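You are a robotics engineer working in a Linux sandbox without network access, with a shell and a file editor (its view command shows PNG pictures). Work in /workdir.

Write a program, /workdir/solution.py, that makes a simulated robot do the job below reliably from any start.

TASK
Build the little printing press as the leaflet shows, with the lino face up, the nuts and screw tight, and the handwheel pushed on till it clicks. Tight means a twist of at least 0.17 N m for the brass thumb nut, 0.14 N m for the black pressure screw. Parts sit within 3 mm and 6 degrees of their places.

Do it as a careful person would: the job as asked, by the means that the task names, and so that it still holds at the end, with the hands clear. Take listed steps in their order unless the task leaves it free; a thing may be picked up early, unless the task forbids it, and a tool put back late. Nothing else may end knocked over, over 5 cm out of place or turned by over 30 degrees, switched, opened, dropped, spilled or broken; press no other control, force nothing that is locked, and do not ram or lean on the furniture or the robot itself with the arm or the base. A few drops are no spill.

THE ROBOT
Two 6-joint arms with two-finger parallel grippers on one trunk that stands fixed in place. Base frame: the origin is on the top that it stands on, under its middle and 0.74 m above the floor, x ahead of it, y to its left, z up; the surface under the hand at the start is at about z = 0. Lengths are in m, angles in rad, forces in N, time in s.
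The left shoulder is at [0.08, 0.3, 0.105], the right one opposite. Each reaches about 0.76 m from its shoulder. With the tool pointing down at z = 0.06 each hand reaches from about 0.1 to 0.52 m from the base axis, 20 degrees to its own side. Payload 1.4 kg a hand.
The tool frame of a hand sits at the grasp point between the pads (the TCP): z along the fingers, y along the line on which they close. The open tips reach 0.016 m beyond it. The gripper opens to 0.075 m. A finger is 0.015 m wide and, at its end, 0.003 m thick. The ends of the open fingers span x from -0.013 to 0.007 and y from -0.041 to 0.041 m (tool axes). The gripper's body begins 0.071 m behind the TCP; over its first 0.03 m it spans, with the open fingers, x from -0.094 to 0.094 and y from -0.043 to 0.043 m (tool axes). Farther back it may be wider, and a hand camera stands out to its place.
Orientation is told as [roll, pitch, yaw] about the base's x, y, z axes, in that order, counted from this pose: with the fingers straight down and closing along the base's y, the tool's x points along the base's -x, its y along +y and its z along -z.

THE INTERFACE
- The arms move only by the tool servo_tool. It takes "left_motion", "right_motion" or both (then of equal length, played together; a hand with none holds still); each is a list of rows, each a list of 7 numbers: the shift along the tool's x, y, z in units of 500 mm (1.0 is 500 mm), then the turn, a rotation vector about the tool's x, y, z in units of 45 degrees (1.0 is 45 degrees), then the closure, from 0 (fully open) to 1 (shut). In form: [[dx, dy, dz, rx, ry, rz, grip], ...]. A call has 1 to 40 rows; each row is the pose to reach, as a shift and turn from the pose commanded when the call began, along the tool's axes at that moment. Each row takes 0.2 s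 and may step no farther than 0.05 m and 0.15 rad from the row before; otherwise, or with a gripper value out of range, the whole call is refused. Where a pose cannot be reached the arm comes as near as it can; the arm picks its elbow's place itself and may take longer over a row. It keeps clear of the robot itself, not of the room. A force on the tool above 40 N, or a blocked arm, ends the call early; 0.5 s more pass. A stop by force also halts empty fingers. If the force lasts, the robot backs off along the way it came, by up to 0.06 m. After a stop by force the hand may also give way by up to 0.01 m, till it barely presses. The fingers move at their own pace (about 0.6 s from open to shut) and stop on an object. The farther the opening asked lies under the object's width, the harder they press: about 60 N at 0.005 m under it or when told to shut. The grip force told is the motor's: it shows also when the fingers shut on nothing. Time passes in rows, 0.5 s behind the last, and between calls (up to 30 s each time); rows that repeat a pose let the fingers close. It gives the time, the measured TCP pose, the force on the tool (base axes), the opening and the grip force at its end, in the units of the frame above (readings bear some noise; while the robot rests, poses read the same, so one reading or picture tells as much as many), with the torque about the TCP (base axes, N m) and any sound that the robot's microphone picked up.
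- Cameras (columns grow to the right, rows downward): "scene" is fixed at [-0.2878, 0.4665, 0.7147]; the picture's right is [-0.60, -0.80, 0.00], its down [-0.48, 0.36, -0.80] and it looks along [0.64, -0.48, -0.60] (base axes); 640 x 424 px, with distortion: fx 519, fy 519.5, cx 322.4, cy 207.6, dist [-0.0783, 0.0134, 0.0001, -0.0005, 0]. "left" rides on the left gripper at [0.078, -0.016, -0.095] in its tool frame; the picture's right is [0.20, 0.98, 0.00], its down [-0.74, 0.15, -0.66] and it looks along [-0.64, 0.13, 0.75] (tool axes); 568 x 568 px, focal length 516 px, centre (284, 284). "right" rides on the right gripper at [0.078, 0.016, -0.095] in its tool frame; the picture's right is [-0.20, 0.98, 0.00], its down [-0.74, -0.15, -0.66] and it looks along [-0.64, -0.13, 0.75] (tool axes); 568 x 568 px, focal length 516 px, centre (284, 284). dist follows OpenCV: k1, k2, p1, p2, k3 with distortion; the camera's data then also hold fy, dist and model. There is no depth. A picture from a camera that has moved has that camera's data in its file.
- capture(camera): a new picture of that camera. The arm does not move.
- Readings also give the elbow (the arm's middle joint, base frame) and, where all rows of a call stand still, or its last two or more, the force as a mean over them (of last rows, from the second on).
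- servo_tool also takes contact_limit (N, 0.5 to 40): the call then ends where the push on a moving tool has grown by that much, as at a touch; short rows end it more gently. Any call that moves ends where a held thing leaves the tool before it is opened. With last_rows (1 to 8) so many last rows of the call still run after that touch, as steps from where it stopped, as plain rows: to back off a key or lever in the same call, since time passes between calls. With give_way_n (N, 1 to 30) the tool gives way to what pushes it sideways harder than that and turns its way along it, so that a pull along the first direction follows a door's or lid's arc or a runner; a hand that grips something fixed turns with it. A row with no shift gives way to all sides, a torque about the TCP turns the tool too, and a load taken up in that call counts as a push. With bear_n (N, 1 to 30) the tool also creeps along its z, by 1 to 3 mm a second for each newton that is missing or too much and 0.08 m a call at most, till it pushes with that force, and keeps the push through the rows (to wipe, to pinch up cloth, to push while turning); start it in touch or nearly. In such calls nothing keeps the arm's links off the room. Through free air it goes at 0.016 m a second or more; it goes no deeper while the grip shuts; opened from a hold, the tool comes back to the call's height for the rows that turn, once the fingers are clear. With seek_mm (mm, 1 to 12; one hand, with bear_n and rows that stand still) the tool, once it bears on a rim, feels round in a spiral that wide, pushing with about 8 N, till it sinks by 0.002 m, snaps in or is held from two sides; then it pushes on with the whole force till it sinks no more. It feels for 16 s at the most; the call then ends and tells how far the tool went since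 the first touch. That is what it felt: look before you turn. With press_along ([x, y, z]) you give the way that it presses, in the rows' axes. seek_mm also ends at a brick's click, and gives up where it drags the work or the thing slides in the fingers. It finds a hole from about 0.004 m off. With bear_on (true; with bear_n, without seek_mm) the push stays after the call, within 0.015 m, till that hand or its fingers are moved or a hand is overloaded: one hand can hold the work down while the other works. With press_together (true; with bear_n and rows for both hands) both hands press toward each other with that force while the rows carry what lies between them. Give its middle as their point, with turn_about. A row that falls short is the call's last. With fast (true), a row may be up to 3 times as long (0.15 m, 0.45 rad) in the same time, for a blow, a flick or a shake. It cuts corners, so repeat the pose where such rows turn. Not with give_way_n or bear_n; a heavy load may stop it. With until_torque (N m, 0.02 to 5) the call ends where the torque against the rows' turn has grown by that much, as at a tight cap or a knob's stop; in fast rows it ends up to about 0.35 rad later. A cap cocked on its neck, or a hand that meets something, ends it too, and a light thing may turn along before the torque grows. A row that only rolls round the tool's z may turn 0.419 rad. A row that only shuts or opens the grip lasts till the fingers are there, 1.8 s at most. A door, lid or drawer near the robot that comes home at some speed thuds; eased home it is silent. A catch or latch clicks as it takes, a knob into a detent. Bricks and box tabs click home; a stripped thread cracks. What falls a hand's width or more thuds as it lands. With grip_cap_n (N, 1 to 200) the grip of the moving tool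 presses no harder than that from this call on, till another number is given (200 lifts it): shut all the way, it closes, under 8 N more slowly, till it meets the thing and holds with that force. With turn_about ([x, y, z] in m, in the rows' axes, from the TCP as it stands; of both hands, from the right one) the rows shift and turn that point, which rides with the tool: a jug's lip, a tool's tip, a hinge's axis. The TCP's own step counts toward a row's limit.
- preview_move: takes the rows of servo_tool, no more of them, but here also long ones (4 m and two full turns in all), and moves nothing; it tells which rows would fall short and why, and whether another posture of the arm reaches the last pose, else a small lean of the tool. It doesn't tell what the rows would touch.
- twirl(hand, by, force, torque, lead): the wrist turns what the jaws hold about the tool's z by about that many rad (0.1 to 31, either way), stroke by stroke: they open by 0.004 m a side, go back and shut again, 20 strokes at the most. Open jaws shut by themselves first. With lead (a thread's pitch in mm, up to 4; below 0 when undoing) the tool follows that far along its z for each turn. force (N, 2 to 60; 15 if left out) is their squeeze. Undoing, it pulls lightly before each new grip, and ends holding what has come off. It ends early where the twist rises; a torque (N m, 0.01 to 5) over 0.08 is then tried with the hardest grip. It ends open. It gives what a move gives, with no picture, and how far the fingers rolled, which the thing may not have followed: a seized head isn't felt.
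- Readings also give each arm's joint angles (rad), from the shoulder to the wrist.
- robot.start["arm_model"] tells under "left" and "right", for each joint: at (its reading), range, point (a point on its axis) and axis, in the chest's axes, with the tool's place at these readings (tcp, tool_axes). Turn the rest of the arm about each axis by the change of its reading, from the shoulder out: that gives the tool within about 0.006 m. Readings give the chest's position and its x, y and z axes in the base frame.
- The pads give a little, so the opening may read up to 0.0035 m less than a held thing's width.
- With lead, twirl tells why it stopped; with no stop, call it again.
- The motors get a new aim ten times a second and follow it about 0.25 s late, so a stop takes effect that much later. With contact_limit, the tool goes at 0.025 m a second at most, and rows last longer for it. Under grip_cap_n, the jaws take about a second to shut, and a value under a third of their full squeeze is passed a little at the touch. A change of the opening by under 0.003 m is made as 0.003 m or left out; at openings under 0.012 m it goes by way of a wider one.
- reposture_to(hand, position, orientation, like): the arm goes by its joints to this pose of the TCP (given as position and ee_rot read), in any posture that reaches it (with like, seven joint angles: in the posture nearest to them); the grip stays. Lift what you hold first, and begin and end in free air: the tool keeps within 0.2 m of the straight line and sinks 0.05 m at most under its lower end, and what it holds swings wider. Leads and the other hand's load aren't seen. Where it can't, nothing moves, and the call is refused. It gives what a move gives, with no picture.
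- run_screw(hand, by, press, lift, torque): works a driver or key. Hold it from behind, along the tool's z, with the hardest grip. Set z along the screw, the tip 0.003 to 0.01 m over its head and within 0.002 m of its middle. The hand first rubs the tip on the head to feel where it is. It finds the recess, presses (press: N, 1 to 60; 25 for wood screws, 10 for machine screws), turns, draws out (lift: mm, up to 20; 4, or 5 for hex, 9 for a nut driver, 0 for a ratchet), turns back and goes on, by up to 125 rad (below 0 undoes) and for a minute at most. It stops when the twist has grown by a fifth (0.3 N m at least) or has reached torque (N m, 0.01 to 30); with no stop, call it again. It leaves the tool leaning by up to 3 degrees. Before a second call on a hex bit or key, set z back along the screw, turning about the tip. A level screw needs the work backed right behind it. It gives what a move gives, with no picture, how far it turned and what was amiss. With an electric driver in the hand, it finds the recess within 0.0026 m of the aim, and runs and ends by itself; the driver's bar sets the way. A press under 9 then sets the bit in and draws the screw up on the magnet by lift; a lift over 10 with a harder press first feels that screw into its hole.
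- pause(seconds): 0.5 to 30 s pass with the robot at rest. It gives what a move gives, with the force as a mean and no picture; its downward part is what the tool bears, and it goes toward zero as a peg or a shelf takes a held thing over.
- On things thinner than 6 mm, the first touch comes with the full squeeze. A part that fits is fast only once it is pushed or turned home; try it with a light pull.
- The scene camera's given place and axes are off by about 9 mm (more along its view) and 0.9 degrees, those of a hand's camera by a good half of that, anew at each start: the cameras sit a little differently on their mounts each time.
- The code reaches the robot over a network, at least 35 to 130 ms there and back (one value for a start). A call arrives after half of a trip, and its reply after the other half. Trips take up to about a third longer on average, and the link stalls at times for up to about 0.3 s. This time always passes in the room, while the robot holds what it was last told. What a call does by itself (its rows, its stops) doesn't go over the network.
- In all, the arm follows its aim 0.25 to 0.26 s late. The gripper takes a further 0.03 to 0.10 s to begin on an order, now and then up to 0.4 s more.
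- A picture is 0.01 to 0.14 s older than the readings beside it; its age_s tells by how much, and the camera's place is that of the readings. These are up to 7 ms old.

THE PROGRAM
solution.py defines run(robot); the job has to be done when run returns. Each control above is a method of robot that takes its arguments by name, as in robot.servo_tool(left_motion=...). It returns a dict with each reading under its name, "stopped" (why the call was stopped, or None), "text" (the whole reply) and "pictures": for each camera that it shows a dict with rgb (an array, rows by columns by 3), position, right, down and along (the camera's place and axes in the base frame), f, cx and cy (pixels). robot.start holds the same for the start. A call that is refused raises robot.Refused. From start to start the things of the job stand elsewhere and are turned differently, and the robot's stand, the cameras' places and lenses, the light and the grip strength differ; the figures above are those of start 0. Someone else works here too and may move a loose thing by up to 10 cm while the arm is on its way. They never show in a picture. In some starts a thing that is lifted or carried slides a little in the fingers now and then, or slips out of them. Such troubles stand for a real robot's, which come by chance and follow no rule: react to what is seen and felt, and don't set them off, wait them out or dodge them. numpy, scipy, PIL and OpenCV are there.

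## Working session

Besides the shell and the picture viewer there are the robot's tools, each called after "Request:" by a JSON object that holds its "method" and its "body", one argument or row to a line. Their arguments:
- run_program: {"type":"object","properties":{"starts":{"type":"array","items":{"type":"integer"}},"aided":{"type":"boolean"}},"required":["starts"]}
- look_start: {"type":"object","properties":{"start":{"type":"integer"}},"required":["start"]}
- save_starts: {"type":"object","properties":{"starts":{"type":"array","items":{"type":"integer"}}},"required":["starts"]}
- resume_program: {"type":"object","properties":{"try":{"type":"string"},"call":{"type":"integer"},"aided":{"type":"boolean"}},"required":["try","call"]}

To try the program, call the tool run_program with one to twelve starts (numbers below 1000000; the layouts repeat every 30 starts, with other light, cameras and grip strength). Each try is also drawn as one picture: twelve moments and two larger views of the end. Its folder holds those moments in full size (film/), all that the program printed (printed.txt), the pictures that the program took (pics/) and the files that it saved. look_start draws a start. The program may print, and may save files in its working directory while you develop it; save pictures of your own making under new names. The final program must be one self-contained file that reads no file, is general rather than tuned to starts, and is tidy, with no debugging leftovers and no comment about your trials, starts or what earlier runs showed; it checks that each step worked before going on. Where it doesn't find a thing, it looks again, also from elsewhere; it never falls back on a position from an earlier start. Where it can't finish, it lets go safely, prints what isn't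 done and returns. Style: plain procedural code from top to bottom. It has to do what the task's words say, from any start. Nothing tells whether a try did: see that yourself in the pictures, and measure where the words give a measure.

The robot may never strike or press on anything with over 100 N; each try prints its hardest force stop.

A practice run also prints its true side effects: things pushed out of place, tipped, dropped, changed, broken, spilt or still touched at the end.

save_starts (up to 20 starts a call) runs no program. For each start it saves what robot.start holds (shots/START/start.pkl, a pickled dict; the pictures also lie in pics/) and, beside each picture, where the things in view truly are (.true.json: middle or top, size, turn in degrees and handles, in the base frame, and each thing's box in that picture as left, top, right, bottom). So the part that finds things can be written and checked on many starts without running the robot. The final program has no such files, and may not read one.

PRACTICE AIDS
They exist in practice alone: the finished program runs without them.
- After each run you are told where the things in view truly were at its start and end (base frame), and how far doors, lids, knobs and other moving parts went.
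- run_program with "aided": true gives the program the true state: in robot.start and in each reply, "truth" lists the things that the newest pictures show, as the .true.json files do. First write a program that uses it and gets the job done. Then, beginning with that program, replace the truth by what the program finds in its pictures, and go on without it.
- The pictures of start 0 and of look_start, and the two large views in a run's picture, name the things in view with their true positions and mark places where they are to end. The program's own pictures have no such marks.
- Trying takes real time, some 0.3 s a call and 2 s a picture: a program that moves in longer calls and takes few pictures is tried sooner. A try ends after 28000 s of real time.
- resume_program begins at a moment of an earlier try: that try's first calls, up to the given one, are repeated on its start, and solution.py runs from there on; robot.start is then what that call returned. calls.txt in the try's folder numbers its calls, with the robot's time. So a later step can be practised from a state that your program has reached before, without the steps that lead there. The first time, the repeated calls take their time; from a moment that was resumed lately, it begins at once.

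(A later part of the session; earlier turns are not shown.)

```bash
cd /workdir; cat src/i_handling.py
```

```text
# ---------------------------------------------------------------- taking and putting down

IN_HAND = np.array([2, 0.5, 2, 1, 4, 1])
ON_FRAME = (1, 1, 0.3, 0.2, 0.2, 0.7)


def raised(pose, height, way=Z):
    return moved(height * way) @ pose


def tool_of(arm):
    return tool_at(arm, arm.joints)


def withdraw(arm, height, way=Z):
    """Draws the hand straight back, as far as the arm allows."""
    lifts = np.array([raised(tool_of(arm), lift, way) for lift in np.linspace(0, max(height, MM), 12)])
    fine = np.isfinite(strain(arm, joints_for(arm, lifts), 0))
    follow(arm, line_to(arm, lifts[max(np.append(fine, False).argmin() - 1, 0)]))


def stray(part, pose):
    """How far a part's corners lie from where they would at a pose, or at any that looks the same."""
    corners = part.shape.cloud
    return length(apply_all(pose @ part.kind.twins, corners) - apply(part.pose, corners)).max(1).min()


def nearest_twin(kind, pose, like):
    """The pose that looks the same as pose and is turned most like another."""
    twins = pose @ kind.twins
    twin = twins[np.sum(twins[:, :3, :3] * like[:3, :3], axis=(1, 2)).argmax()]
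    if kind.round:
        old, new = like[:3, :3] @ kind.axis, twin[:3, :3] @ kind.axis
        twin[:3, :3] = (rigid(unit(np.cross(old, new)) * angle_between(old, new)) @ like)[:3, :3]
    return twin


def refit(view, part, spread):
    """Fits a part anew near its known pose. Tells whether it shows there."""
    known = part.pose
    score, share = best_fit(view, part, [known], spread)
    seen = score > 0.66 and share > 0.25 and tint_score(view, part, scenery()) > 0.4
    part.pose = nearest_twin(part.kind, part.pose, known) if seen else known
    return seen


def hand_tie(view, part, spread):
    return tie(view, invert(view.arm.eye), part, part.grasp, spread)


def fit_held(view, slack=1):
    """Finds how the part sits in the fingers of the hand that took a picture. Gives the fit's score."""
    part, fits = view.arm.held, []
    tool = view.pose @ invert(view.arm.eye)
    strays = world.chance.normal(size=(40, 6)) * IN_HAND * slack * np.repeat([MM, PI / 180], 3)
    poses = np.array([tool @ untwist(step) @ invert(part.grasp) for step in strays])
    for part.pose in [tool @ invert(part.grasp)] + [pose for _, pose in slide(view, part.shape, poses, 4, 1)[:3]]:
        adjust([part], [(view, part)], [hand_tie(view, part, IN_HAND * slack)], scenery(), np.geomspace(5, 1, 8))
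        fits.append((fit_score(view, part, scenery())[0], part.pose))
        if fits[-1][0] > 0.85:
            break
    score, pose = max(fits, key=lambda fit: fit[0])
    part.pose = nearest_twin(part.kind, pose, tool @ invert(part.grasp))
    part.grasp = invert(part.pose) @ tool
    return score


def pick(arm, part, grasp):
    """Takes a part. The hand's camera leads the fingers round it."""
    park(other(arm))
    set_fingers(arm, grasp.opening * MM)
    way = way_out(part.pose @ grasp.pose)
    world.failures.append(part.pose @ grasp.pose)
    travel(arm, joints_for(arm, raised(part.pose @ grasp.pose, HOVER, way)))
    try:
        for height, spread in ((HOVER / 2, (10, 10, 5, 4, 4, 6)), (0, (2, 2, 2, 2, 2, 2))):
            known = part.pose
            if not refit(snap(arm), part, spread) or stray(part, known) > 0.02:
                raise Trouble("the %s is not where it was seen" % part.kind.name)
            short = glide(arm, raised(part.pose @ grasp.pose, height, way), height > 0) @ way
        if short > 4 * MM:
            raise Trouble("the fingers do not get round the %s" % part.kind.name)
        part.grasp, part.width = invert(part.pose) @ tool_of(arm), grasp.width
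        set_fingers(arm, 0)
        if abs(arm.opening / MM + 1 - grasp.width) > 3:
            set_fingers(arm, grasp.opening * MM)
            raise Trouble("the fingers did not close well on the %s" % part.kind.name)
        part.grasp[:3, 3] -= part.grasp[:3, 1] * ((part.grasp[:3, 3] - grasp.pose[:3, 3]) @ part.grasp[:3, 1])
        arm.held, part.state, part.spare_poses = part, "held", shifted_poses(part)
    finally:
        withdraw(arm, HOVER, Z if arm.held else way)
    fit_held(snap(arm))
    world.failures.pop()


def let_go(arm, state):
    relax(arm)
    part, arm.held = arm.held, None
    part.state = state
    set_fingers(arm, min(part.width + 7, 75) * MM)


def held_grasp(part):
    return Record(poses=part.grasp[None], widths=[part.width], openings=[part.width])


def put_down(arm, poses):
    """Puts the held part on the board, in the first of these poses that the hand has room for."""
    part = arm.held
    maps = maps_around(part, 2, 8)
    for drop, pose in [*itertools.product((4 * MM, 12 * MM), poses), *itertools.product((4 * MM, 20 * MM, 50 * MM), part.spare_poses)]:
        costs, _ = grasp_costs(arm, part.kind, held_grasp(part), pose, maps, [HOVER * Z, drop * Z], drop, True)
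        if np.isfinite(costs).any():
            tool = pose @ part.kind.twins[costs.argmin()] @ part.grasp
            park(other(arm))
            travel(arm, joints_for(arm, raised(tool, HOVER)))
            advance(arm, raised(tool, -6 * MM))
            let_go(arm, "loose")
            return withdraw(arm, HOVER)
    raise Trouble("there is no place to put the %s down" % part.kind.name)


# ---------------------------------------------------------------- setting parts in

def landmarks(view):
    """The frame, and those of its parts that show in a view."""
    return [world.frame] + [part for part in world.parts if part.state == "fitted" and share_in_sight(view, part) > 0.3]


def register(view):
    """Corrects a view's pose, and with it the arm's, by the press in it. Tells whether the press shows."""
    known, marks, fits = view.pose, landmarks(view), []
    belief = tie(ORIGIN, known, view, HERE, (4, 4, 4, 1, 1, 1))
    for shift in likely_shifts(view, marks, scenery(), 0.009) + [np.zeros(3)]:
        view.pose = moved(-shift) @ known
        adjust([view], [(view, mark) for mark in marks], [belief], scenery(), np.geomspace(5, 1, 8))
        scores, shares = np.transpose([fit_score(view, mark, scenery()) for mark in marks])
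        fits.append((np.average(scores, weights=shares * [len(mark.shape.edges) for mark in marks] + 1e-6), view.pose))
        if fits[-1][0] > 0.78:
            break
    score, pose = max(fits, key=lambda fit: fit[0])
    view.pose = pose if score > 0.64 else known
    view.score = score
    if score > 0.72 and min(length(sighting[0] - view.joints) for sighting in view.arm.sightings) > 0.15:
        note_sighting(view)
    move_view(view, view.pose)
    return score > 0.64


def move_view(view, pose):
    arm = view.arm
    view.pose, arm.offset = pose, pose @ invert(camera_at(arm, view.joints)) @ arm.offset
    if arm.held:
        arm.held.pose = tool_of(arm) @ invert(arm.held.grasp)


def watch(arm, path):
    """Brings the other hand's camera to where it sees the held part from the side, clear of the arm's path."""
    part, watcher = arm.held, other(arm)
    swept = balls(arm, path).reshape(-1, 3)
    own, last = (unit(camera_at(each, each.joints)[:3, 3] - middle_of(part)) for each in (arm, watcher))

    def dislike(joints, ways):
        room = ball_gap(balls(watcher, joints), RADII, swept, np.tile(RADII, len(path)))
        return np.where(room > 0.015, 4 * (ways @ own) ** 2 + 4 * (ways[:, 2] - 0.4) ** 2 + 2 * (ways @ last > 0.96), np.inf)

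    set_fingers(watcher, FULL_OPENING)
    return look_at(watcher, part, 0.19 + part.shape.radius / 2, 0.37, dislike)


def measure(own, side, base):
    """Finds a held part and its base in the frame, from the hand's own picture and the other's. Tells whether that shows it."""
    arm, part = own.arm, own.arm.held
    views = [view for view in (own, side) if register(view) or view is own]
    fit_held(own)
    ties = [tie(ORIGIN, view.pose, view, HERE, (1, 1, 3, 0.3, 0.3, 0.3)) for view in views] + [hand_tie(own, part, IN_HAND)]
    bases = without([base], [world.frame])
    ties += [anchor(base, ON_FRAME) for base in bases]
    free, fits = [part] + views + bases, []
    known = [item.pose for item in free]
    depths = np.array([raised(part.pose, off, unit(middle_of(part) - own.pose[:3, 3])) for off in np.arange(-14, 15, 2) * MM])
    for start in [part.pose] + [pose for _, pose in slide(side, part.shape, depths, 6, 1)[:2 * len(views) - 2]]:
        for item, pose in zip(free, [start] + known[1:]):
            item.pose = pose
        adjust(free, list(itertools.product(views, [part, world.frame] + bases)), ties, scenery(), np.geomspace(5, 1, 8))
        scores = [fit_score(view, part, scenery())[0] for view in views]
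        fits.append((sum(scores) - 0.04 * bool(fits), scores[-1], [item.pose for item in free]))
        if scores[-1] > 0.82:
            break
    _, score, poses = max(fits, key=lambda fit: fit[0])
    for item, pose in zip(free, poses):
        item.pose = pose
    tool = own.pose @ invert(arm.eye)
    part.grasp = invert(nearest_twin(part.kind, part.pose, tool @ invert(part.grasp))) @ tool
    for view in views:
        move_view(view, view.pose)
    return len(views) > 1 and score > 0.6


def line_up(arm, step, entry, gate, tolerance):
    """Brings the held part to a gate before its place, till both cameras see it in line."""
    part, watcher, seen = arm.held, other(arm), True
    for attempt in range(8):
        glide(arm, raised(base_pose(step) @ entry, gate, way_of(step)) @ part.grasp)
        if seen and shows(watcher, part):
            side = snap(watcher)
        else:
            side = watch(arm, line_to(arm, base_pose(step) @ entry @ part.grasp, 0.03))
        seen = measure(snap(arm), side, base_of(step)) or attempt > 2
        misses = apply(part.pose, part.shape.cloud) - apply(base_pose(step) @ entry, part.shape.cloud)
        if seen and length(np.cross(misses, way_of(step))).max() < tolerance * (1 + 0.2 * attempt):
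            return
    raise Trouble("the %s cannot be lined up" % part.kind.name)


def set_in(arm, step):
    """Carries the held part to its place, sets it in and lets go."""
    part, way = arm.held, way_of(step)
    costs, stops = seat_costs(arm, part.kind, held_grasp(part), step, maps_around(part, 1, 4))
    if not np.isfinite(costs.min()):
        raise Trouble("the %s does not sit well in the fingers" % part.kind.name)
    entry, stop = step.entry @ part.kind.twins[costs.argmin()], stops.ravel()[costs.argmin()] - MM

    def tool_out(height):
        return raised(base_pose(step) @ entry, height, way) @ part.grasp

    def still_out():
        return (tool_of(arm) - tool_out(0))[:3, 3] @ way

    park(other(arm))
    travel(arm, joints_for(arm, tool_out(step.gates[0] + 0.005)))
    try:
        line_up(arm, step, entry, step.gates[0], 3 * MM)
        for attempt in range(6):
            line_up(arm, step, entry, step.gates[-1], MM)
            aside = moved(np.cross(world.chance.normal(size=3), way) * 0.25 * MM * attempt)
            if step.name == "handwheel":
                if push_on(arm, aside @ tool_out(0), -way):
                    return let_go(arm, "set")
                continue
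            if glide(arm, aside @ tool_out(max(step.gates[-1] - 0.012, stop)), False) @ way < 2.5 * MM:
                if still_out() < stop + 3 * MM or advance(arm, tool_out(stop)) < 5 * MM:
                    glide(arm, tool_out(stop), False)
            if still_out() < step.guided:
                return let_go(arm, "set")
        world.failures.append(tool_out(0))
        raise Trouble("the %s does not go in" % part.kind.name)
    finally:
        withdraw(arm, step.gates[0] + 0.005 - still_out(), way)


def shows(arm, thing):
    view = foreseen(arm, arm.joints)
    return length(view.pose[:3, 3] - middle_of(thing)) < 0.4 and share_in_sight(view, thing) > 0.35


def offset_from(part, place):
    """The shift of a part's middle from a place, and the way that its top leans, both in the axes of the place."""
    relative = invert(nearest_twin(part.kind, place, part.pose)) @ part.pose
    turn = place[:3, :3].T @ nearest_twin(part.kind, place, part.pose)[:3, :3]
    return turn @ (apply(relative, part.shape.centre) - part.shape.centre), turn @ twist(relative)[3:]


def is_at(part, place):
    shift, turn = offset_from(part, place)
    return length(shift) < 2.2 * MM and abs(shift[2]) < 1.5 * MM and length(turn) < np.radians(4)


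def check_place(part, step, place):
    """Looks at a part and its base, and once more from elsewhere if the part seems off. Tells whether it is at a place."""
    bases = without([base_of(step)], [world.frame])
    guesses = [base_pose(step) @ place, nearest_twin(part.kind, part.pose, base_pose(step) @ place)]
    part.pose, tried, views = guesses[0], [np.zeros(3)], []
    for attempt, arm in enumerate(sorted(world.arms, key=lambda arm: (not shows(arm, part), -arm.opening)) * 2):
        before = part.pose
        if attempt == 0 and shows(arm, part):
            view = snap(arm)
        else:
            park(other(arm))
            set_fingers(arm, FULL_OPENING)
            view = look_at(arm, part, 0.19 + part.shape.radius / 2, 0.33, lambda joints, ways: 2 * (ways @ np.array(tried).T).max(1))
        tried.append(unit(view.pose[:3, 3] - middle_of(part)))
        score, share = best_fit(view, part, guesses, (2, 2, 4, 2, 2, 2)) if register(view) else (0, 0)
        if score < 0.7 or share < 0.25:
            part.pose = before
            continue
        views.append(view)
        beliefs = [anchor(part, [0.5] * 6, nearest_twin(part.kind, guesses[0], part.pose))] + [anchor(base, ON_FRAME) for base in bases]
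        adjust([part] + bases, list(itertools.product(views, [part] + bases)), beliefs, scenery(), (5, 4, 3, 2, 1.5, 1, 1))
        part.pose = nearest_twin(part.kind, part.pose, guesses[0])
        if is_at(part, base_pose(step) @ place) or len(views) > 1:
            break
    if not views:
        if part.state != "fitted":
            forget(part)
        raise Trouble("the %s is not seen in its place" % part.kind.name)
    return is_at(part, base_pose(step) @ place)


def poking_pose(part, point, way, distance):
    """An arm and a pose in which its shut fingertips touch a point of a part, with room to push on."""
    before, after = (widened(height_map(obstacles(apart)), 1) for apart in (None, part))
    tips = fingers_shape(0).corners[fingers_shape(0).corners[:, 2] > 0.015]
    yaw, pitch, roll = world.chance.uniform(-1, 1, (3, 4000)) * [[PI], [1.2], [0.6]]
    tools = spin(2, yaw) @ spin(1, pitch) @ spin(0, roll) @ TOOL_DOWN
    ends = apply_all(tools, tips - tips.mean(0))
    tools[:, :3, 3] = point - tools[:, :3, :3] @ tips.mean(0) - way * (ends @ way).max(1)[:, None]
    arms = [arm for arm in world.arms if not arm.held]
    costs = np.array([reach_costs(arm, tools, [HOVER * Z - 0.006 * way, distance * way]) for arm in arms]) - 2 * tools[:, :3, 2] @ way
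    for a, k in zip(*np.unravel_index(np.argsort(costs, axis=None)[:np.isfinite(costs).sum()], costs.shape)):
        points = apply(tools[k], hand_points(arms[a].side, 0, 0))
        if min(headroom(before, points - 0.006 * way), headroom(after, points + distance * way)) > 1.5 * MM:
            return arms[a], tools[k]
    raise Trouble("the fingertips do not get at the %s" % part.kind.name)


def bring_tips(arm, tool, way):
    """Brings the shut fingertips to just before a pose in which they touch something."""
    park(other(arm))
    set_fingers(arm, 0)
    travel(arm, joints_for(arm, raised(tool, HOVER * Z - 0.006 * way, 1)))
    for height in (HOVER / 3, 0):
        register(snap(arm))
        glide(arm, raised(tool, height * Z - 0.006 * way, 1))
    register(snap(arm))


def push_home(part, step):
    """Pushes a part that stands off its place along one axis. A flat one is slid toward its lower side."""
    seat = base_pose(step) @ step.seat
    part.pose = nearest_twin(part.kind, part.pose, seat)
    shift, turn = offset_from(part, seat)
    if step.name in ("bed", "lino"):
        shift = (shift + 0.03 * np.cross(Z, turn)) * (X + Y)
    back = np.sign(shift) * (np.abs(shift) == np.abs(shift).max())
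    way = -seat[:3, :3] @ back
    face = part.shape.centre + back * (part.shape.high - part.shape.centre)
    path = apply(seat, face) - apply(part.pose, face)
    distance = max(path @ way, 0) + (1.2 * MM if step.name == "lino" else 0.2 * MM)
    arm, tool = poking_pose(part, apply(part.pose, face) + (path - way * (path @ way)) / 3, way, distance)
    bring_tips(arm, tool, way)
    glide(arm, raised(tool, distance, way), False)
    withdraw(arm, 0.012, -way)
    withdraw(arm, HOVER + 0.03)
    part.pose = moved(distance * way) @ part.pose
```

```bash
cd /workdir; cat src/j_screwing.py src/j_wheel.py src/k_job.py src/z_run.py; cat dev/spy.py dev/w.py dev/mk.py
```

```text
# ---------------------------------------------------------------- screwing down
# The wrist cannot hold the hand upright over the press, so the hand leans and swings round the part's axis.

TIP_CORNERS = fingers_shape(0).corners[fingers_shape(0).corners[:, 2] > 0.015]
KNURLS = {"nut": (22, 5.5), "screw": (30, 35)}
SWING = np.radians(7.5)


def turning_pose(part, step):
    """The arm, its pose on the part's base point and the angle for the longest easy stroke."""
    width, height = KNURLS[step.name]
    heights, best = widened(height_map(obstacles(part)), 4), (np.inf,)
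    seat = base_pose(step)[:3, :3] @ step.seat[:3, 3] + base_pose(step)[:3, 3]
    for arm, lean in itertools.product(world.arms, np.radians(np.arange(-60, 61, 5))):
        tool = rigid(lean * Y) @ TOOL_DOWN
        ends = apply(tool, TIP_CORNERS) * (X + Z)
        tools = spin(2, -SWING * np.arange(48)) @ moved(height * MM * Z - ends[ends[:, 2].argmin()]) @ tool
        costs = reach_costs(arm, moved(seat) @ tools, [0 * Z, (part.pose[2, 3] - seat[2] + 0.012) * Z])
        fine = np.isfinite(costs)
        costs[fine] += 99 * (headroom(heights, apply_all(moved(seat) @ tools[fine], hand_points(arm.side, width, width + 24))) < 3 * MM)
        worst = np.maximum.accumulate([np.roll(costs, -k) for k in range(21)])[4:] + 40 / np.arange(4, 21)[:, None] + abs(lean)
        count, first = np.unravel_index(worst.argmin(), worst.shape)
        best = min(best, (worst.min(), arm, tools[first], (count + 4) * SWING), key=lambda choice: choice[0])
    if best[0] > 50:
        raise Trouble("the hands have no room to turn the %s" % step.name)
    return best[1:]


def swung(tool, point, angles, shift):
    """A pose turned clockwise about the upright through a point, and shifted in step with the turn."""
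    return [moved(shift * (k + 1) / len(angles)) @ turned_about(point, -angle * Z) @ tool for k, angle in enumerate(angles)]


def screw_down(part, step):
    """Turns a part down its thread stroke by stroke: lightly till it resists, then slowly and firmly till it is tight."""
    arm, grasp, span = turning_pose(part, step)
    width = KNURLS[step.name][0]
    park(other(arm))
    set_fingers(arm, (width + 24) * MM)
    travel(arm, joints_for(arm, moved(part.pose[:3, 3] + 0.012 * Z) @ grasp))
    drift, stops, turned = np.zeros(3), 0, 0
    try:
        while turned < 12 * 2 * PI:
            if not refit(snap(arm), part, (3, 3, 3, 0.3, 0.3, 0.3) if turned == 0 else (0.5, 0.5, 1, 0.3, 0.3, 0.3)) and turned == 0:
                raise Trouble("the %s is not seen between the fingers" % step.name)
            point = part.pose[:3, 3]
            glide(arm, moved(point) @ grasp)
            set_fingers(arm, 0, 60 if stops else 18)
            if abs(arm.opening / MM + 1 - width) > 3:
                raise Trouble("the fingers did not close well on the %s" % step.name)
            start, droop = tool_of(arm), arm.droop
            angles = np.linspace(0, span / 2, 25)[1:] if stops else np.linspace(0, span, int(span / 0.11) + 2)[1:]
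            path = swung(start, point, angles, drift * angles[-1] / span - 2 * MM * Z)
            follow(arm, postures_for(arm, path), until_torque=step.twist + 0.12 if stops else 0.14)
            stopped, angle = "torque" in (world.reading["stopped"] or ""), -twist(tool_of(arm) @ invert(start))[5]
            log('stroke',stops,stopped,'%.2f'%angle,'h %.1f'%((point-(base_pose(step)@step.seat)[:3,3])[2]*1000),(tool_of(arm) - turned_about(point, -angle * Z) @ start)[:3, 3]*1000,*ft(arm))
            if angle > 0.8 * span:
                drift = (drift + (tool_of(arm) - turned_about(point, -angle * Z) @ start)[:3, 3] * (X + Y)) / 2
            arm.droop = droop
            relax(arm)
            set_fingers(arm, (width + 24) * MM)
            stops, turned = (stops + 1 if stops < 2 or angle < 0.4 else 2) * stopped, turned + max(angle, 0.3)
            if stops == 3:
                return True
            follow(arm, postures_for(arm, swung(raised(start, 4 * MM), point, np.arange(max(angle, 0.1), 0, -0.11), 0 * Z)))
    finally:
        set_fingers(arm, (width + 24) * MM)
        withdraw(arm, 0.04)
    return False


# ---------------------------------------------------------------- pushing the handwheel on

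STIFFNESS = np.array([80, 80, 80, 10, 10, 4])


def bear(arm, tools, point, force):
    """Goes through poses with the commands so far ahead that the hand pushes on one of its points with a force."""
    places = apply_all(tool_at(arm, arm.joints + 1e-4 * np.eye(7)[:, :6]), point[None])[:, 0]
    aims = postures_for(arm, tools) + arm.droop + (places[:6] - places[6]) / 1e-4 @ force / STIFFNESS
    send(arm, spaced(arm, arm.aim, aims[0], 0.004, 0.03) + list(aims[1:]))


def steady_press(way):
    """Bears down on the bridge with the free hand's fingertips, leaning against a push. Gives that hand's arm."""
    way = unit(-Z - 0.42 * way)
    arm, tool = poking_pose(fitted("bridge"), apply(world.frame.pose, np.array([4, 42, 131.9]) * MM), way, 0)
    bring_tips(arm, tool, way)
    bear(arm, [tool] * 3, TIP_CORNERS.mean(0), 4 * way)
    bear(arm, [tool_of(arm)] * 3, TIP_CORNERS.mean(0), 27 * way)
    return arm


def push_on(arm, tool, way):
    """Feels the held handwheel onto its shaft and pushes ever harder till it clicks. Tells whether it did."""
    hub = invert(arm.held.grasp)[:3, 3]

    def out():
        return (tool - tool_of(arm))[:3, 3] @ way

    def push(force):
        bear(arm, [raised(tool, -out(), way)] * 3, hub, force * way)

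    world.clicked = False
    glide(arm, raised(tool, -0.011, way), False)
    turns = np.linspace(0, 2 * PI, 17)[:, None]
    circle = np.cos(turns) * np.cross(way, Z) + np.sin(turns) * Z
    for radius in (0, 2, 3, 4, 5, 6, 7, 8):
        bear(arm, [moved(shift) @ tool for shift in radius * MM * circle - min(out(), 0.01) * way], hub, 4 * way)
        if out() < 6 * MM:
            break
    else:
        push(0)
        return False
    push(3)
    helper = steady_press(way)
    try:
        for force in range(6, 34, 3):
            push(force)
            if world.clicked:
                break
        push(0)
    finally:
        relax(helper)
        withdraw(helper, HOVER)
    return world.clicked


# ---------------------------------------------------------------- the job

def empty_hands():
    for arm in world.arms:
        if arm.held:
            put_down(arm, table_poses(arm.held))


def settle(part, step):
    """Brings a part that was set in all the way home."""
    tight = not step.twist
    for attempt in range(6):
        if check_place(part, step, step.seat if attempt else step.entry) and tight and (attempt or step.direct):
            return
        shift, turn = offset_from(part, base_pose(step) @ step.seat)
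        if length(turn) > 0.3 or length(shift[:2]) > (4 * MM if step.twist else 25 * MM):
            break
        if step.twist:
            tight = screw_down(part, step)
        else:
            push_home(part, step)
    part.state, part.credit = "loose", 2
    raise Trouble("the %s does not sit in its place" % step.name)


def fit_part(step):
    """Does one step of the leaflet."""
    part = None
    for attempt in range(14):
        try:
            empty_hands()
            if not part or part.state != "set":
                part = find(world.kinds[step.name])
                arm, grasp, downs = plan(part, step, 2.5 + attempt)
                pick(arm, part, grasp)
                if downs:
                    put_down(arm, downs)
                    continue
                set_in(arm, step)
            if step.name != "handwheel":
                settle(part, step)
            part.state, part.step = "fitted", step
            return map_ground()
        except FAULTS as trouble:
            print(trouble)
    raise Trouble("the %s could not be fitted" % step.name)


def keep_bed_home():
    """Pushes the bed back where later work has slid it along. Tells whether it is at its place."""
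    bed, lino = fitted("bed"), fitted("lino")
    for attempt in range(4):
        before = bed.pose
        try:
            if attempt:
                push_home(bed, bed.step)
            if check_place(bed, bed.step, bed.step.seat):
                return True
        except FAULTS as trouble:
            print(trouble)
        finally:
            lino.pose = bed.pose @ invert(before) @ lino.pose
    return False


def begin(robot):
    """Finds the press frame, and calibrates both arms with it."""
    world.robot, world.kinds, world.chance = robot, make_kinds(), np.random.default_rng(0)
    world.arms = [make_arm(robot.start, name) for name in ("left", "right")]
    world.fixtures, world.parts, world.failures, world.mistakes, world.margin = [], [], [], [], 0.035
    take(robot.start)
    for arm in world.arms:
        arm.aim, arm.sample = arm.joints, make_view(robot.start["pictures"][arm.name], HERE)
        find_fingers(arm, [arm.sample])
    find_frame()
    for arm in world.arms:
        calibrate(arm)
    world.margin, world.unseen, world.looker = 0.012, promise(CELLS), None
    map_ground()


def clear_away():
    """Puts down what is still held, and draws both hands back."""
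    for action in [empty_hands] + [functools.partial(park, arm) for arm in world.arms]:
        try:
            action()
        except FAULTS as trouble:
            print(trouble)


def run(robot):
    undone = ["fit the " + step.name for step in STEPS]
    try:
        begin(robot)
        survey()
        for step in STEPS:
            fit_part(step)
            undone.pop(0)
            if step.name == "lino":
                keep_bed_home()
        if not keep_bed_home():
            undone.append("bring the bed back to its place")
    except FAULTS as trouble:
        print(trouble)
    clear_away()
    print("Not done: " + ", ".join(undone) if undone else "The press is built.")
import pickle as _pk,time as _tm,traceback as _tb,os as _os,glob as _gl
np.set_printoptions(precision=1,suppress=True,linewidth=200)
class Spy:
    def __init__(s,robot): s.r=robot;s.start=robot.start;s.Refused=robot.Refused;s.log=[];s.truth=None;s.n=0;s.t=0;s.stop_at=9999
    def __getattr__(s,name):
        def call(**kw):
            assert _tm.time()-_T0<LIMIT and s.n<s.stop_at,'time is up'
            r=getattr(s.r,name)(**kw);s.n+=1;s.truth=r.get('truth',s.truth);s.t=r.get('time',s.t)
            if r.get('stopped'): log('STOPPED',r['stopped'])
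            if name!='capture' and any(w in r.get('text','') for w in ('heard',)): log('SOUND',[l for l in r['text'].split('\n') if any(w in l for w in ('sound','click','thud','crack','heard'))])
            s.log.append((name,kw,{k:v for k,v in r.items() if k!='pictures'}));return r
        return call
LIMIT=5000;_T0=_tm.time();_L=open('log.txt','w');_last=[None]
def log(*a): _print('%d'%getattr(getattr(world,'robot',None),'n',0),*a,file=_L,flush=True)
_print=print
def print(*a): log('PRINT',*a)
def ft(arm): return 'F',np.array(world.reading[arm.name+'_wrist_force']),'T',np.array(world.reading[arm.name+'_wrist_torque'])*100,'w %.1f g %.0f'%(arm.opening*1000,world.reading[arm.name+'_grasp_force'])
def mm(T): return np.r_[twist(T)[:3]*1000,np.degrees(twist(T)[3:])]
def rel(p): return mm(invert(world.frame.pose)@p)
def state():
    return dict(n=world.robot.n,frame=world.frame.pose,unseen=world.unseen,margin=world.margin,failures=world.failures,
      arms=[{k:v for k,v in vars(a).items() if k not in('held','sample')}|dict(held=next((i for i,p in enumerate(world.parts) if p is a.held),None),sample=Record(f=a.sample.f,size=a.sample.size,centre=a.sample.centre)) for a in world.arms],
      parts=[{k:v for k,v in vars(p).items() if k not in('kind','shape')}|dict(kind=p.kind.name) for p in world.parts])
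def checkpoint(name): _pk.dump(state(),open('ck_%s.pkl'%name,'wb'));log('checkpoint',name,'sim %.0f real %.0f'%(world.robot.t,_tm.time()-_T0))
def restore(robot,d):
    global _T0;_T0=_tm.time()
    if isinstance(d,str): d=_pk.load(open(_gl.glob(d)[0],'rb'))
    world.robot,world.kinds,world.chance=robot,make_kinds(),np.random.default_rng(0);robot.n=d['n']
    world.frame=make_thing(frame_shape(),d['frame'],None);world.fixtures=[world.frame,make_thing(board_shape(),d['frame']),make_thing(surroundings_shape(),d['frame'])]
    world.unseen,world.margin,world.failures,world.looker=d['unseen'],d['margin'],d['failures'],None;world.mistakes=[]
    world.parts=[Record(**p|dict(kind=world.kinds[p['kind']],shape=world.kinds[p['kind']].shape)) for p in d['parts']]
    world.arms=[Record(**a|dict(held=None if a['held'] is None else world.parts[a['held']])) for a in d['arms']]
    for p in world.parts:
        if p.state=='fitted': p.step=min((s for s in STEPS if s.name==p.kind.name),key=lambda s:length((world.frame.pose@s.seat-p.pose)[:3,3]))
    map_ground()
_o=dict(globals())
def snap(arm):
    v=_o['snap'](arm);v.n=world.robot.n;_os.makedirs('v',exist_ok=True);cv2.imwrite('v/%04d.png'%v.n,v.rgb.astype(np.uint8)[...,::-1])
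    if hasattr(world,'unseen'): _pk.dump(state()|dict(arm=arm.name,white=v.white,truth=world.robot.truth),open('v/%04d.pkl'%v.n,'wb'))
    return v
def draw(view,things,tag=''):
    im=(255*(view.rgb/255.)**0.6).astype(np.uint8);U=[edge_pixels(view,invert(view.pose)@t.pose,seen_edges(view,t,scenery()))[1] for t in things]
    u=project(view,apply(invert(view.pose)@things[0].pose,things[0].shape.cloud));c=(u.min(0)+u.max(0))/2;r=min(284,(u.max(0)-u.min(0)).max()*0.7+40);c=(c.clip(r,568-r)-r).astype(int);r=int(2*r)
    im=cv2.resize(im[c[1]:c[1]+r,c[0]:c[0]+r],(400,400),interpolation=cv2.INTER_CUBIC if r<400 else cv2.INTER_AREA)
    for k,uv in enumerate(U):
        for u in uv: cv2.circle(im,tuple((((u-c+0.5)*400/r-0.5)*16).astype(int)),12,[(255,0,255),(0,255,255),(255,255,0)][k%3],-1,cv2.LINE_AA,4)
    im=np.ascontiguousarray(im[::-1,::-1]);cv2.putText(im,'%d%s %s'%(view.n,view.arm.name[0],tag),(3,16),0,0.55,(255,255,0),2);_os.makedirs('o',exist_ok=True);cv2.imwrite('o/%04d.jpg'%view.n,im[...,::-1])
def hook(name,after):
    if name not in _o: return
    def f(*a,**k):
        r=_o[name](*a,**k);after(r,*a,**k);return r
    globals()[name]=f
sc=lambda v,p:'%.2f/%.2f/%.2f'%(*fit_score(v,p,scenery()),tint_score(v,p,scenery()))
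hook('refit',lambda r,v,p,s:(log('refit',r,sc(v,p),rel(p.pose)),draw(v,[p],'refit')))
hook('examine',lambda r,v,p:(log('examine',p.kind.name,'%.2f'%p.credit,sc(v,p),rel(p.pose)),draw(v,[p],'examine')))
hook('fit_held',lambda r,v,*a:(_last[0] is not None and abs(_last[0].n-v.n)<2 or log('held %.2f'%r,mm(v.arm.held.grasp)),draw(v,[v.arm.held],'held')))
hook('register',lambda r,v:(_last.__setitem__(0,v),r or (log('register failed %.2f'%v.score,sc(v,world.frame)),draw(v,[world.frame],'register'))))
def _m(r,own,side,base):
    arm=own.arm;views=[own,side];p=arm.held;log('measure',r,*[sc(v,p)[:9]+':'+sc(v,world.frame)[:4] for v in views],rel(p.pose),'grasp',mm(p.grasp)[:3])
    for v in views: draw(v,[p,world.frame]+[base]*(base is not world.frame),'measure')
hook('measure',_m)
hook('plan',lambda r,p,s,t:log('plan',p.kind.name,r[0].name,'cost %.1f'%r[1].cost,'w',r[1].width,mm(r[1].pose),len(r[2])))
hook('advance',lambda r,arm,*a:log('advance short %.1f'%(r*1000),'F',np.array(world.reading[arm.name+'_wrist_force'])))
hook('glide',lambda r,arm,tool,free=True:log('  glide' if free else '  press',r*1000,*([] if free else ['F',np.array(world.reading[arm.name+'_wrist_force'])])))
hook('poking_pose',lambda r,p,*a:log('poke',r[0].name,a[-1]*1000,rel(r[1])[:3],r[1][:3,2]))
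hook('set_fingers',lambda r,arm,o,*k:o==0 and not k and log('fingers %.0f -> %.1f'%(o*1000,arm.opening*1000)))
hook('turning_pose',lambda r,*a:log('turning',r[0].name,'lean %.0f span %.0f'%(np.degrees(np.arccos(-r[1][2,2])),np.degrees(r[2]))))
hook('check_place',lambda r,p,s,pl:(log('seat',p.kind.name,r,sc(_last[0],p),rel(p.pose),rel(base_pose(s))[:3] if s.base else ''),draw(_last[0],[p,world.frame],'seat')))
def saved(f):
    def run(robot):
        spy=Spy(robot);t0=_tm.time();c0=_tm.process_time()
        try: f(spy)
        except Exception: _print(_tb.format_exc()[-500:]);log(_tb.format_exc())
        _print('real %.0f s cpu %.0f s calls %d'%(_tm.time()-t0,_tm.process_time()-c0,spy.n))
        if type(robot).__name__!='Fake': _pk.dump(spy.log,open('calls.pkl','wb'))
    return run
# whole run with checkpoints; a step that needs too many calls ends the run
_run=_o['run'];_k=[0];BUDGET=420
def fit_part(step):
    world.robot.stop_at=world.robot.n+BUDGET+200*bool(step.twist);_o['fit_part'](step);checkpoint('s%d'%next(k for k,s in enumerate(STEPS) if s is step))
    world.robot.stop_at=9999
def survey():
    checkpoint('cal');_o['survey']();checkpoint('survey')
    for p in world.parts: log(p.kind.name,'%.2f'%p.credit,(middle_of(p)-world.frame.pose[:3,3])*1000)
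def _resume(robot):
    global begin,survey,STEPS
    if RESUME:
        def begin(r): restore(r,RESUME[0])
        def survey(): pass
        f=fit_part
        globals()['fit_part']=lambda step: f(step) if RESUME[1]<=next(k for k,s in enumerate(STEPS) if s is step)<STOP else None
    _run(robot)
def print(*a):
    if a and isinstance(a[0],Exception) and not isinstance(a[0],Trouble): log(''.join(_tb.format_exception(a[0])))
    log('PRINT',*a)
    if str(a[0]).startswith(('Not done','The press is')): _print(*a)
RESUME=None;STOP=14;LIMIT=6000
run=saved(_resume)
import sys,glob
src=''.join(open(f).read() for f in sorted(glob.glob('/workdir/src/*.py')))
for f in sys.argv[1:]: src+='\n\n'+open('/workdir/dev/'+f).read()
open('/workdir/solution.py','w').write(src)
```

```bash
cd /workdir; ls runs | tail; ls runs/027* | head -20; cat dev/sm dev/lg; cat dev/ed.py
```

```text
027_start15
027_start16
027_start17
027_start2
027_start20
027_start24
027_start26
027_start29
027_start3
027_start8
runs/027_start0:
calls.pkl
calls.txt
ck_cal.pkl
ck_s0.pkl
ck_s1.pkl
ck_s10.pkl
ck_s11.pkl
ck_s2.pkl
ck_s3.pkl
ck_s4.pkl
ck_s5.pkl
ck_s6.pkl
ck_s7.pkl
ck_s8.pkl
ck_s9.pkl
ck_survey.pkl
film
film.png
log.txt
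#!/bin/bash
# sm RUN : summary of troubles
for d in /workdir/runs/$1_start${2:-*}; do echo "== ${d##*_}"; grep -aE "PRINT|checkpoint|STOPPED|Error" $d/log.txt | grep -av "torque grew\|held thing left" | awk '/checkpoint/{printf "%s:%s ", $3,$1; next}{n=$1; $1="";$2=""; m=substr($0,3,70); if(m==last){printf "+%s ",n}else{printf "\n   %s %s ",n,m}; last=m}' | sed 's/ the / /g'; echo; done
#!/bin/bash
# lg RUN:START lo hi [pattern]
d=$(ls -d /workdir/runs/${1/:/_start} | head -1)
awk -v a=${2:-0} -v b=${3:-99999} '$1+0>=a && $1+0<=b' $d/log.txt | grep -aE "${4:-.}" | sed -E 's/ +/ /g; s/\[ /[/g; s/ \]/]/g; s/([0-9])\.([] ])/\1\2/g' | cut -c1-${W:-150}
def sub(f,a,b,every=False):
    f='/workdir/'+f;s=open(f).read();assert a in s,(f,a);open(f,'w').write(s.replace(a,b) if every else s.replace(a,b,1))
def cut(f,a,b,new=''):
    f='/workdir/'+f;s=open(f).read();i=s.index(a);j=s.index(b,i+1) if b else len(s);open(f,'w').write(s[:i]+new+s[j:])
A,B,C,CS,D,E,F,G,H,I,J,Z=['src/'+n+'.py' for n in 'a_geometry b_shapes c_vision c_with_search d_arms e_motion f_looking g_finding h_planning i_handling j_screwing z_run'.split()]
```

View /workdir/start0/pics/000_scene.png

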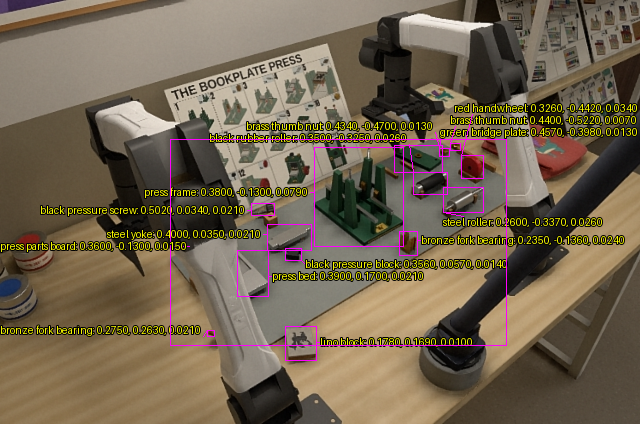

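```bash
cd /workdir/dev; for s in 20 11 17; do grep -a checkpoint ../runs/027_start$s/log.txt | awk '{printf "%s:%s/%s/%s ", $3,$1,$5,$7}'; echo; done; tail -qn1 ../runs/027_start*/printed.txt | head -3; W=130 ./lg 027:20 880 1000 "measure|press|advance|PRINT|plan|seat|checkpoint"
```

```text
cal:34/75/110 survey:67/212/441 s0:108/310/578 s1:165/441/730 s2:201/520/827 s3:238/599/924 s4:355/851/1314 s5:391/932/1443 s6:449/1051/1620 s7:499/1159/1745 s8:530/1218/1824 s9:560/1289/1911 s10:961/2198/3340 s11:1156/2716/4143 s12:1367/3270/5310 s13:1418/3385/5623 
cal:34/77/117 survey:65/208/446 s0:101/294/554 s1:140/378/663 s2:183/474/771 s3:224/563/885 s4:300/746/1141 s5:334/831/1282 s6:365/900/1400 s7:401/977/1524 s8:429/1030/1604 s9:460/1096/1688 s10:839/1990/3080 s11:1019/2456/3817 s12:1215/2956/4743 k,s:world.robot.stop_at=world.robot.n+BUDGET+200*bool(step.twist);_o['fit_part'](step);checkpoint('s%d'%next(k/enumerate(STEPS)/s 
cal:35/82/125 survey:72/242/505 s0:110/332/606 s1:166/460/758 s2:221/586/911 s3:256/659/1011 s4:324/809/1240 s5:368/912/1393 s6:406/999/1543 s7:443/1075/1644 s8:475/1144/1730 s9:508/1218/1821 s10:783/1886/2924 s11:1073/2636/4101 k,s:world.robot.stop_at=world.robot.n+BUDGET+200*bool(step.twist);_o['fit_part'](step);checkpoint('s%d'%next(k/enumerate(STEPS)/s 
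real 6001 s cpu 861 s calls 1483
real 6000 s cpu 299 s calls 1339
real 3260 s cpu 750 s calls 857
942 STOPPED stopped in row 7 (right hand): the torque grew by the amount asked; the commanded pose is now the measured one
949 STOPPED stopped in row 7 (right hand): the torque grew by the amount asked; the commanded pose is now the measured one
956 STOPPED stopped in row 7 (right hand): the torque grew by the amount asked; the commanded pose is now the measured one
961 seat nut True 0.78/1.00/0.93 [-18.7 40.8 131.7 -0 -0.1 -0] 
961 checkpoint s10 sim 2198 real 3340
965 plan nut right cost 1.0 w 22 [8.7 0 10.5 149.7 -0 -100] 0
974 PRINT the nut is not where it was seen
979 plan nut right cost 1.8 w 22 [9.7 -0 16.7 -0 -127.5 -0] 0
987 press [-0.3 0.9 -0.3] F [-1.1 -2.1 -0.7]
997 measure 0.84/0.67:0.69 0.66/0.64:0.71 [20.1 -40.5 157.6 0.6 1.4 -104.9] grasp [9.9 0.2 17.6]
1000 measure 0.89/0.68:0.73 0.62/0.63:0.74 [19.9 -41.9 147.8 -4.8 -3 -105.1] grasp [11.2 0.2 18.1]
```

```bash
cd /workdir/dev; cat tr.py st.py ds.py; cat fake.py | head -70
```

```text
# python tr.py RUN:START name lo hi [offset]  true pose of parts over calls
import sys,pickle,glob,numpy as np
L=pickle.load(open(glob.glob('/workdir/runs/%s/calls.pkl'%sys.argv[1].replace(':','_start'))[0],'rb'));last=None;off=int(sys.argv[5]) if len(sys.argv)>5 else 0
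for i in range(int(sys.argv[3]),min(int(sys.argv[4]),len(L)+off)+1):
    T=[(*(np.array(t['centre'])*1000).round(1).tolist(),t['yaw'],t['tilt']) for t in L[i-1-off][2].get('truth') or [] if sys.argv[2] in t['name'] and t['centre'][2]>float(sys.argv[6] if len(sys.argv)>6 else 0.1)]
    if T and T!=last: print(i,*[' '.join('%g'%v for v in t)+';' for t in T],end=' | ');last=T
print()
# offline: load the program with a saved state.  from st import *; v=state_at(dir,n)
import sys,os; sys.path.insert(0,'/workdir/dev')
from dv import *
import glob as _g
_src=''.join(open(f).read() for f in sorted(_g.glob('/workdir/src/*.py')))
open('/tmp/built.py','w').write(_src);exec(compile(_src,'/tmp/built.py','exec'),globals())
def rundir(d): return d if '/' in d else _g.glob('/workdir/runs/%s'%d.replace(':','_start'))[0]
def load_state(d):
    world.kinds,world.chance=getattr(world,'kinds',None) or make_kinds(),np.random.default_rng(0)
    if not hasattr(world,'_sh'): world._sh=frame_shape(),board_shape(),surroundings_shape()
    world.fixtures=[make_thing(s,d['frame']) for s in world._sh];world.frame=world.fixtures[0]
    world.unseen,world.margin,world.failures,world.looker=d['unseen'],d['margin'],d['failures'],None;world.mistakes=[]
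    world.parts=[Record(**p|dict(kind=world.kinds[p['kind']],shape=world.kinds[p['kind']].shape)) for p in d['parts']]
    world.arms=[Record(**a|dict(held=None if a['held'] is None else world.parts[a['held']])) for a in d['arms']]
    map_ground()
def state_at(run,n):
    r=rundir(run);d=pickle.load(open(f'{r}/v/{n:04d}.pkl','rb'));load_state(d);arm=[a for a in world.arms if a.name==d['arm']][0]
    rgb=cv2.imread(f'{r}/v/{n:04d}.png')[...,::-1]
    v=add_screens(make_view(dict(rgb=rgb,f=arm.sample.f,cx=arm.sample.centre[0]+.5,cy=arm.sample.centre[1]+.5),camera_at(arm,arm.joints)),arm,arm.joints)
    v.arm,v.joints,v.white,v.truth,v.n=arm,arm.joints,d['white'],d['truth'],n;return v
def mm(T): return np.r_[twist(T)[:3]*1000,np.degrees(twist(T)[3:])].round(1)
def rel(p): return mm(invert(world.frame.pose)@p)
# dataset helpers
from st import *
import re
TN={'bearing':'bronze fork bearing','block':'black pressure block','steel roller':'steel roller','rubber roller':'black rubber roller','bed':'press bed','lino':'lino block','yoke':'steel yoke','bridge':'green bridge plate','nut':'brass thumb nut','screw':'black pressure screw','handwheel':'red handwheel','frame':'press frame'}
def lines(runs,pat):
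    for d in sorted(sum([glob.glob('/workdir/runs/%s'%(r.replace(':','_start') if ':' in r else r+'_start*')) for r in runs],[])):
        k=-1
        for l in open(d+'/log.txt',errors='ignore'):
            m=re.match(r'\d+ checkpoint s(\d+)',l)
            if m: k=int(m[1])
            if re.match(r'\d+ '+pat,l): yield d.split('/')[-1].replace('_start',':'),int(l.split()[0]),k+1,l
def logged_pose(l):
    v=np.array(list(map(float,re.search(r'\[([^]]*)\]',l)[1].split())));return world.frame.pose@untwist(np.r_[v[:3]*MM,np.radians(v[3:])])
def true_of(v,name,near=None):
    ts=[t for t in v.truth or [] if t['name']==TN[name]]
    return min(ts,key=lambda t:0 if near is None else length(np.array(t['centre'])-near)) if ts else None
def pair(run,n):
    fs=[int(f[-8:-4]) for f in sorted(glob.glob(rundir(run)+'/v/*.pkl'))];m=fs[fs.index(n)-1];s0=state_at(run,m);own=state_at(run,n);w=other(own.arm)
    side=add_screens(make_view(dict(rgb=s0.rgb,f=s0.f,cx=s0.centre[0]+.5,cy=s0.centre[1]+.5),camera_at(w,w.joints)),w,w.joints);side.arm,side.joints,side.white,side.n,side.truth=w,w.joints,s0.white,m,s0.truth
    for p in world.parts:
        if p.state=='fitted': p.step=min((s for s in STEPS if s.name==p.kind.name),key=lambda s:length((world.frame.pose@s.seat-p.pose)[:3,3]))
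    return own,side
def overlay(view,things,tag='',s=320):
    im=(255*(view.rgb/255.)**0.6).astype(np.uint8);U=[edge_pixels(view,invert(view.pose)@t.pose,seen_edges(view,t,scenery()))[1] for t in things]
    u=project(view,apply(invert(view.pose)@things[0].pose,things[0].shape.cloud));c=(u.min(0)+u.max(0))/2;r=min(284,(u.max(0)-u.min(0)).max()*0.7+40);c=(c.clip(r,568-r)-r).astype(int);r=int(2*r)
    im=cv2.resize(im[c[1]:c[1]+r,c[0]:c[0]+r],(s,s),interpolation=cv2.INTER_CUBIC if r<s else cv2.INTER_AREA)
    for k,uv in enumerate(U):
        for u in uv: cv2.circle(im,tuple((((u-c+0.5)*s/r-0.5)*16).astype(int)),12,[(255,0,255),(0,255,255),(255,255,0)][k%3],-1,cv2.LINE_AA,4)
    im=np.ascontiguousarray(im[::-1,::-1]);cv2.putText(im,'%d%s %s'%(view.n,view.arm.name[0],tag),(3,16),0,0.55,(255,255,0),2);return im
# kinematic stand-in for the simulator, with a plain renderer
from dv import *
from lay import layout
NAMES={'bronze fork bearing':'bearing','black pressure block':'block','steel roller':'steel roller','black rubber roller':'rubber roller','press bed':'bed','lino block':'lino','steel yoke':'yoke','green bridge plate':'bridge','brass thumb nut':'nut','black pressure screw':'screw','red handwheel':'handwheel'}
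G=build('a','b','c','d');globals().update(G)
KINDS=make_kinds();KINDS['frame']=make_kind('frame',frame_shape(),'green',[Z],[]);BOARD=board_shape()
def truth_pose(t):
    k=KINDS[NAMES[t['name']]];y=np.radians(t['yaw']);R=rigid(Z*(y+PI/2));n=k.name
    if n in('steel roller','rubber roller','handwheel'): R=np.eye(4)
    elif t['tilt']>3: R=R@rigid(X*np.radians(t['tilt']))
    if n=='bearing' and t['tilt']>60 and t['centre'][2]>0.0175-0.006*(t['centre'][0]<0.16): R=rigid(Z*y)@rigid(Y*PI/2)
    P=moved(t['centre'])@R@moved(-k.shape.centre)
    return k,P
def true_things(s):
    F,T=layout(s);F=moved([F[0],F[1],0.006]);P=[]
    for t in T:
        if t['name'] in NAMES:
            k,pose=truth_pose(t)
            if not any(p.kind is k and length(p.pose[:3,3]-pose[:3,3])<0.005 for p in P): P.append(Record(kind=k,shape=k.shape,pose=pose))
    for n,at in dict(block=(.12,.07,0),lino=(-.2,.15,-.006),screw=(.1,.25,0),bearing=(-.2,.08,-.006),bridge=(.085,-.1,0),nut=(.05,-.34,0)).items():
        k=KINDS[n]
        if sum(p.kind is k for p in P)<1+(n in('block','bearing','nut')): P.append(Record(kind=k,shape=k.shape,pose=F@moved(at)@resting(k.shape,k.ups[0])))
    k=KINDS['rubber roller']
    if not any(p.kind is k for p in P): P.append(Record(kind=k,shape=k.shape,pose=F@moved((-.03,-.195,.02))))
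    return F,P
COL=dict(green=(20,70,45),steel=(150,145,135),bronze=(130,80,35),brass=(170,140,50),black=(18,18,20),red=(150,25,20),wood=(190,155,105),print=(150,140,125),grey=(105,105,102))
def render(cam,things,f=516.4):
    uv=np.stack(np.meshgrid(np.arange(568.),np.arange(568.)),-1);D=np.dstack([(uv-283.5)/f,np.ones((568,568))]).astype(np.float32)
    W=D@cam[:3,:3].T;zb=np.where(W[...,2]<-1e-3,-cam[2,3]/np.minimum(W[...,2],-1e-3),9);im=np.zeros((568,568,3))+(175,140,95)
    for t in things:
        rel=invert(cam)@t.pose;back=invert(rel);ends=list(t.shape.first)+[None]
        for i,sol in enumerate(t.shape.solids):
            p=apply(rel,sol)
            if p[:,2].max()<0.01: continue
            u=p[:,:2]/np.maximum(p[:,2:],0.005)*f+283.5;a=np.floor(u.min(0)).clip(0,568).astype(int);b=np.ceil(u.max(0)+1).clip(0,568).astype(int)
            if (b<=a).any(): continue
            sl=np.s_[a[1]:b[1],a[0]:b[0]];pl=t.shape.planes[ends[i]:ends[i+1]].astype(np.float32);n=pl[:,:3]@back[:3,:3].astype(np.float32)
            s=D[sl]@n.T;s[np.abs(s)<1e-9]=1e-9;m=-(pl[:,:3]@back[:3,3]+pl[:,3]).astype(np.float32)/s;e=np.where(s<0,m,0);k=e.argmax(2);e=e.max(2);hit=(e<np.where(s>0,m,9).min(2))&(e<zb[sl])&(e>0.005)
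            tint=t.shape.tint[np.abs((t.shape.skin[:,:3]@pl[:,:3].T+pl[:,3]).max(1)).argmin()]
            sh=0.7+0.42*(pl[:,:3]@t.pose[:3,:3].T)@unit(np.array([-.5,.35,.8]));zb[sl][hit]=e[hit];im[sl][hit]=sh[k[hit],None]*COL[tint]
    return (cv2.GaussianBlur(im,(0,0),0.8)+np.random.normal(0,1.5,im.shape)).clip(0,255).astype(np.uint8)
class Fake:
    fake=True
    class Refused(Exception): pass
    def __init__(s,n,blind=False):
        rng=s.rng=np.random.default_rng(n);st=pickle.load(open(f'/workdir/shots/{n%30}/start.pkl','rb'));s.A={};s.blind=blind;s.rows=0;s.calls=-2;s.pics=0;s.warned=set()
        F,s.parts=true_things(n);s.fix=[Record(shape=KINDS['frame'].shape,pose=F,kind=KINDS['frame']),Record(shape=BOARD,pose=F,kind=Record(name='board'))];s.F=F;s.seats=[]
        for h in('left','right'):
            a=s.A[h]=make_arm(st,h);a.joints=solve(a,read_pose(st,h));a.cmd=links(a,a.joints+rng.normal(0,.003,6))[-1];a.opening=0.075
            a.errors=rng.normal(size=18)*([.03]*6+[.03]*6+[.003,.003,.005]+[.004]*3);a.eye=a.lens@untwist(a.errors[12:]);a.force=np.zeros(3)
        s.start={**st,**s.read(),'pictures':{h:s.capture(h)['pictures'][h] for h in s.A}}
    def read(s,text='',stopped=None):
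        r=dict(text=text,stopped=stopped)
        for h,a in s.A.items():
            P=links(a,a.joints)[-1];L=P@TOOL_DOWN
            r.update({h+'_position':P[:3,3].round(4),h+'_ee_rot':np.round([np.arctan2(L[2,1],L[2,2]),-np.arcsin(L[2,0]),np.arctan2(L[1,0],L[0,0])],3),h+'_gripper_width':a.opening,h+'_wrist_force':a.force,h+'_wrist_torque':np.zeros(3),h+'_grasp_force':0})
        return r
    def capture(s,camera):
        a=s.A[camera];s.pics+=1;s.calls+=1;C=links(a,a.joints)[-1]@a.lens
        hands=[Record(shape=fingers_shape(round(b.opening*1000)) if b is a else hand_shape(b.side,5*round(b.opening*200)),pose=tool_at(b,b.joints)) for b in s.A.values()]
        s.last=render(camera_at(a,a.joints),s.fix+s.parts+hands)
        return dict(pictures={camera:dict(rgb=s.last,position=C[:3,3],right=C[:3,0],down=C[:3,1],along=C[:3,2],f=516.4,cx=284.,cy=284.)})
    def pause(s,seconds): return s.read()
    def watch(s,a):
        T=tool_at(a,a.joints)
        for t in s.fix+s.parts:
            if t is a.held: continue
            for nm,sh,P in [('hand',hand_shape(a.side,5*int(np.ceil(a.opening*200))),T)]+([(a.held.kind.name,a.held.shape,a.held.pose)] if a.held else []):
                g=gap(t.shape,t.pose,sh,P,0.001)
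                if g<-0.002 and (nm,t.kind.name) not in s.warned: s.warned.add((nm,t.kind.name));print('  !! %d %s %s hits %s by %.1f'%(s.calls,a.name,nm,t.kind.name,-g*1000))
```

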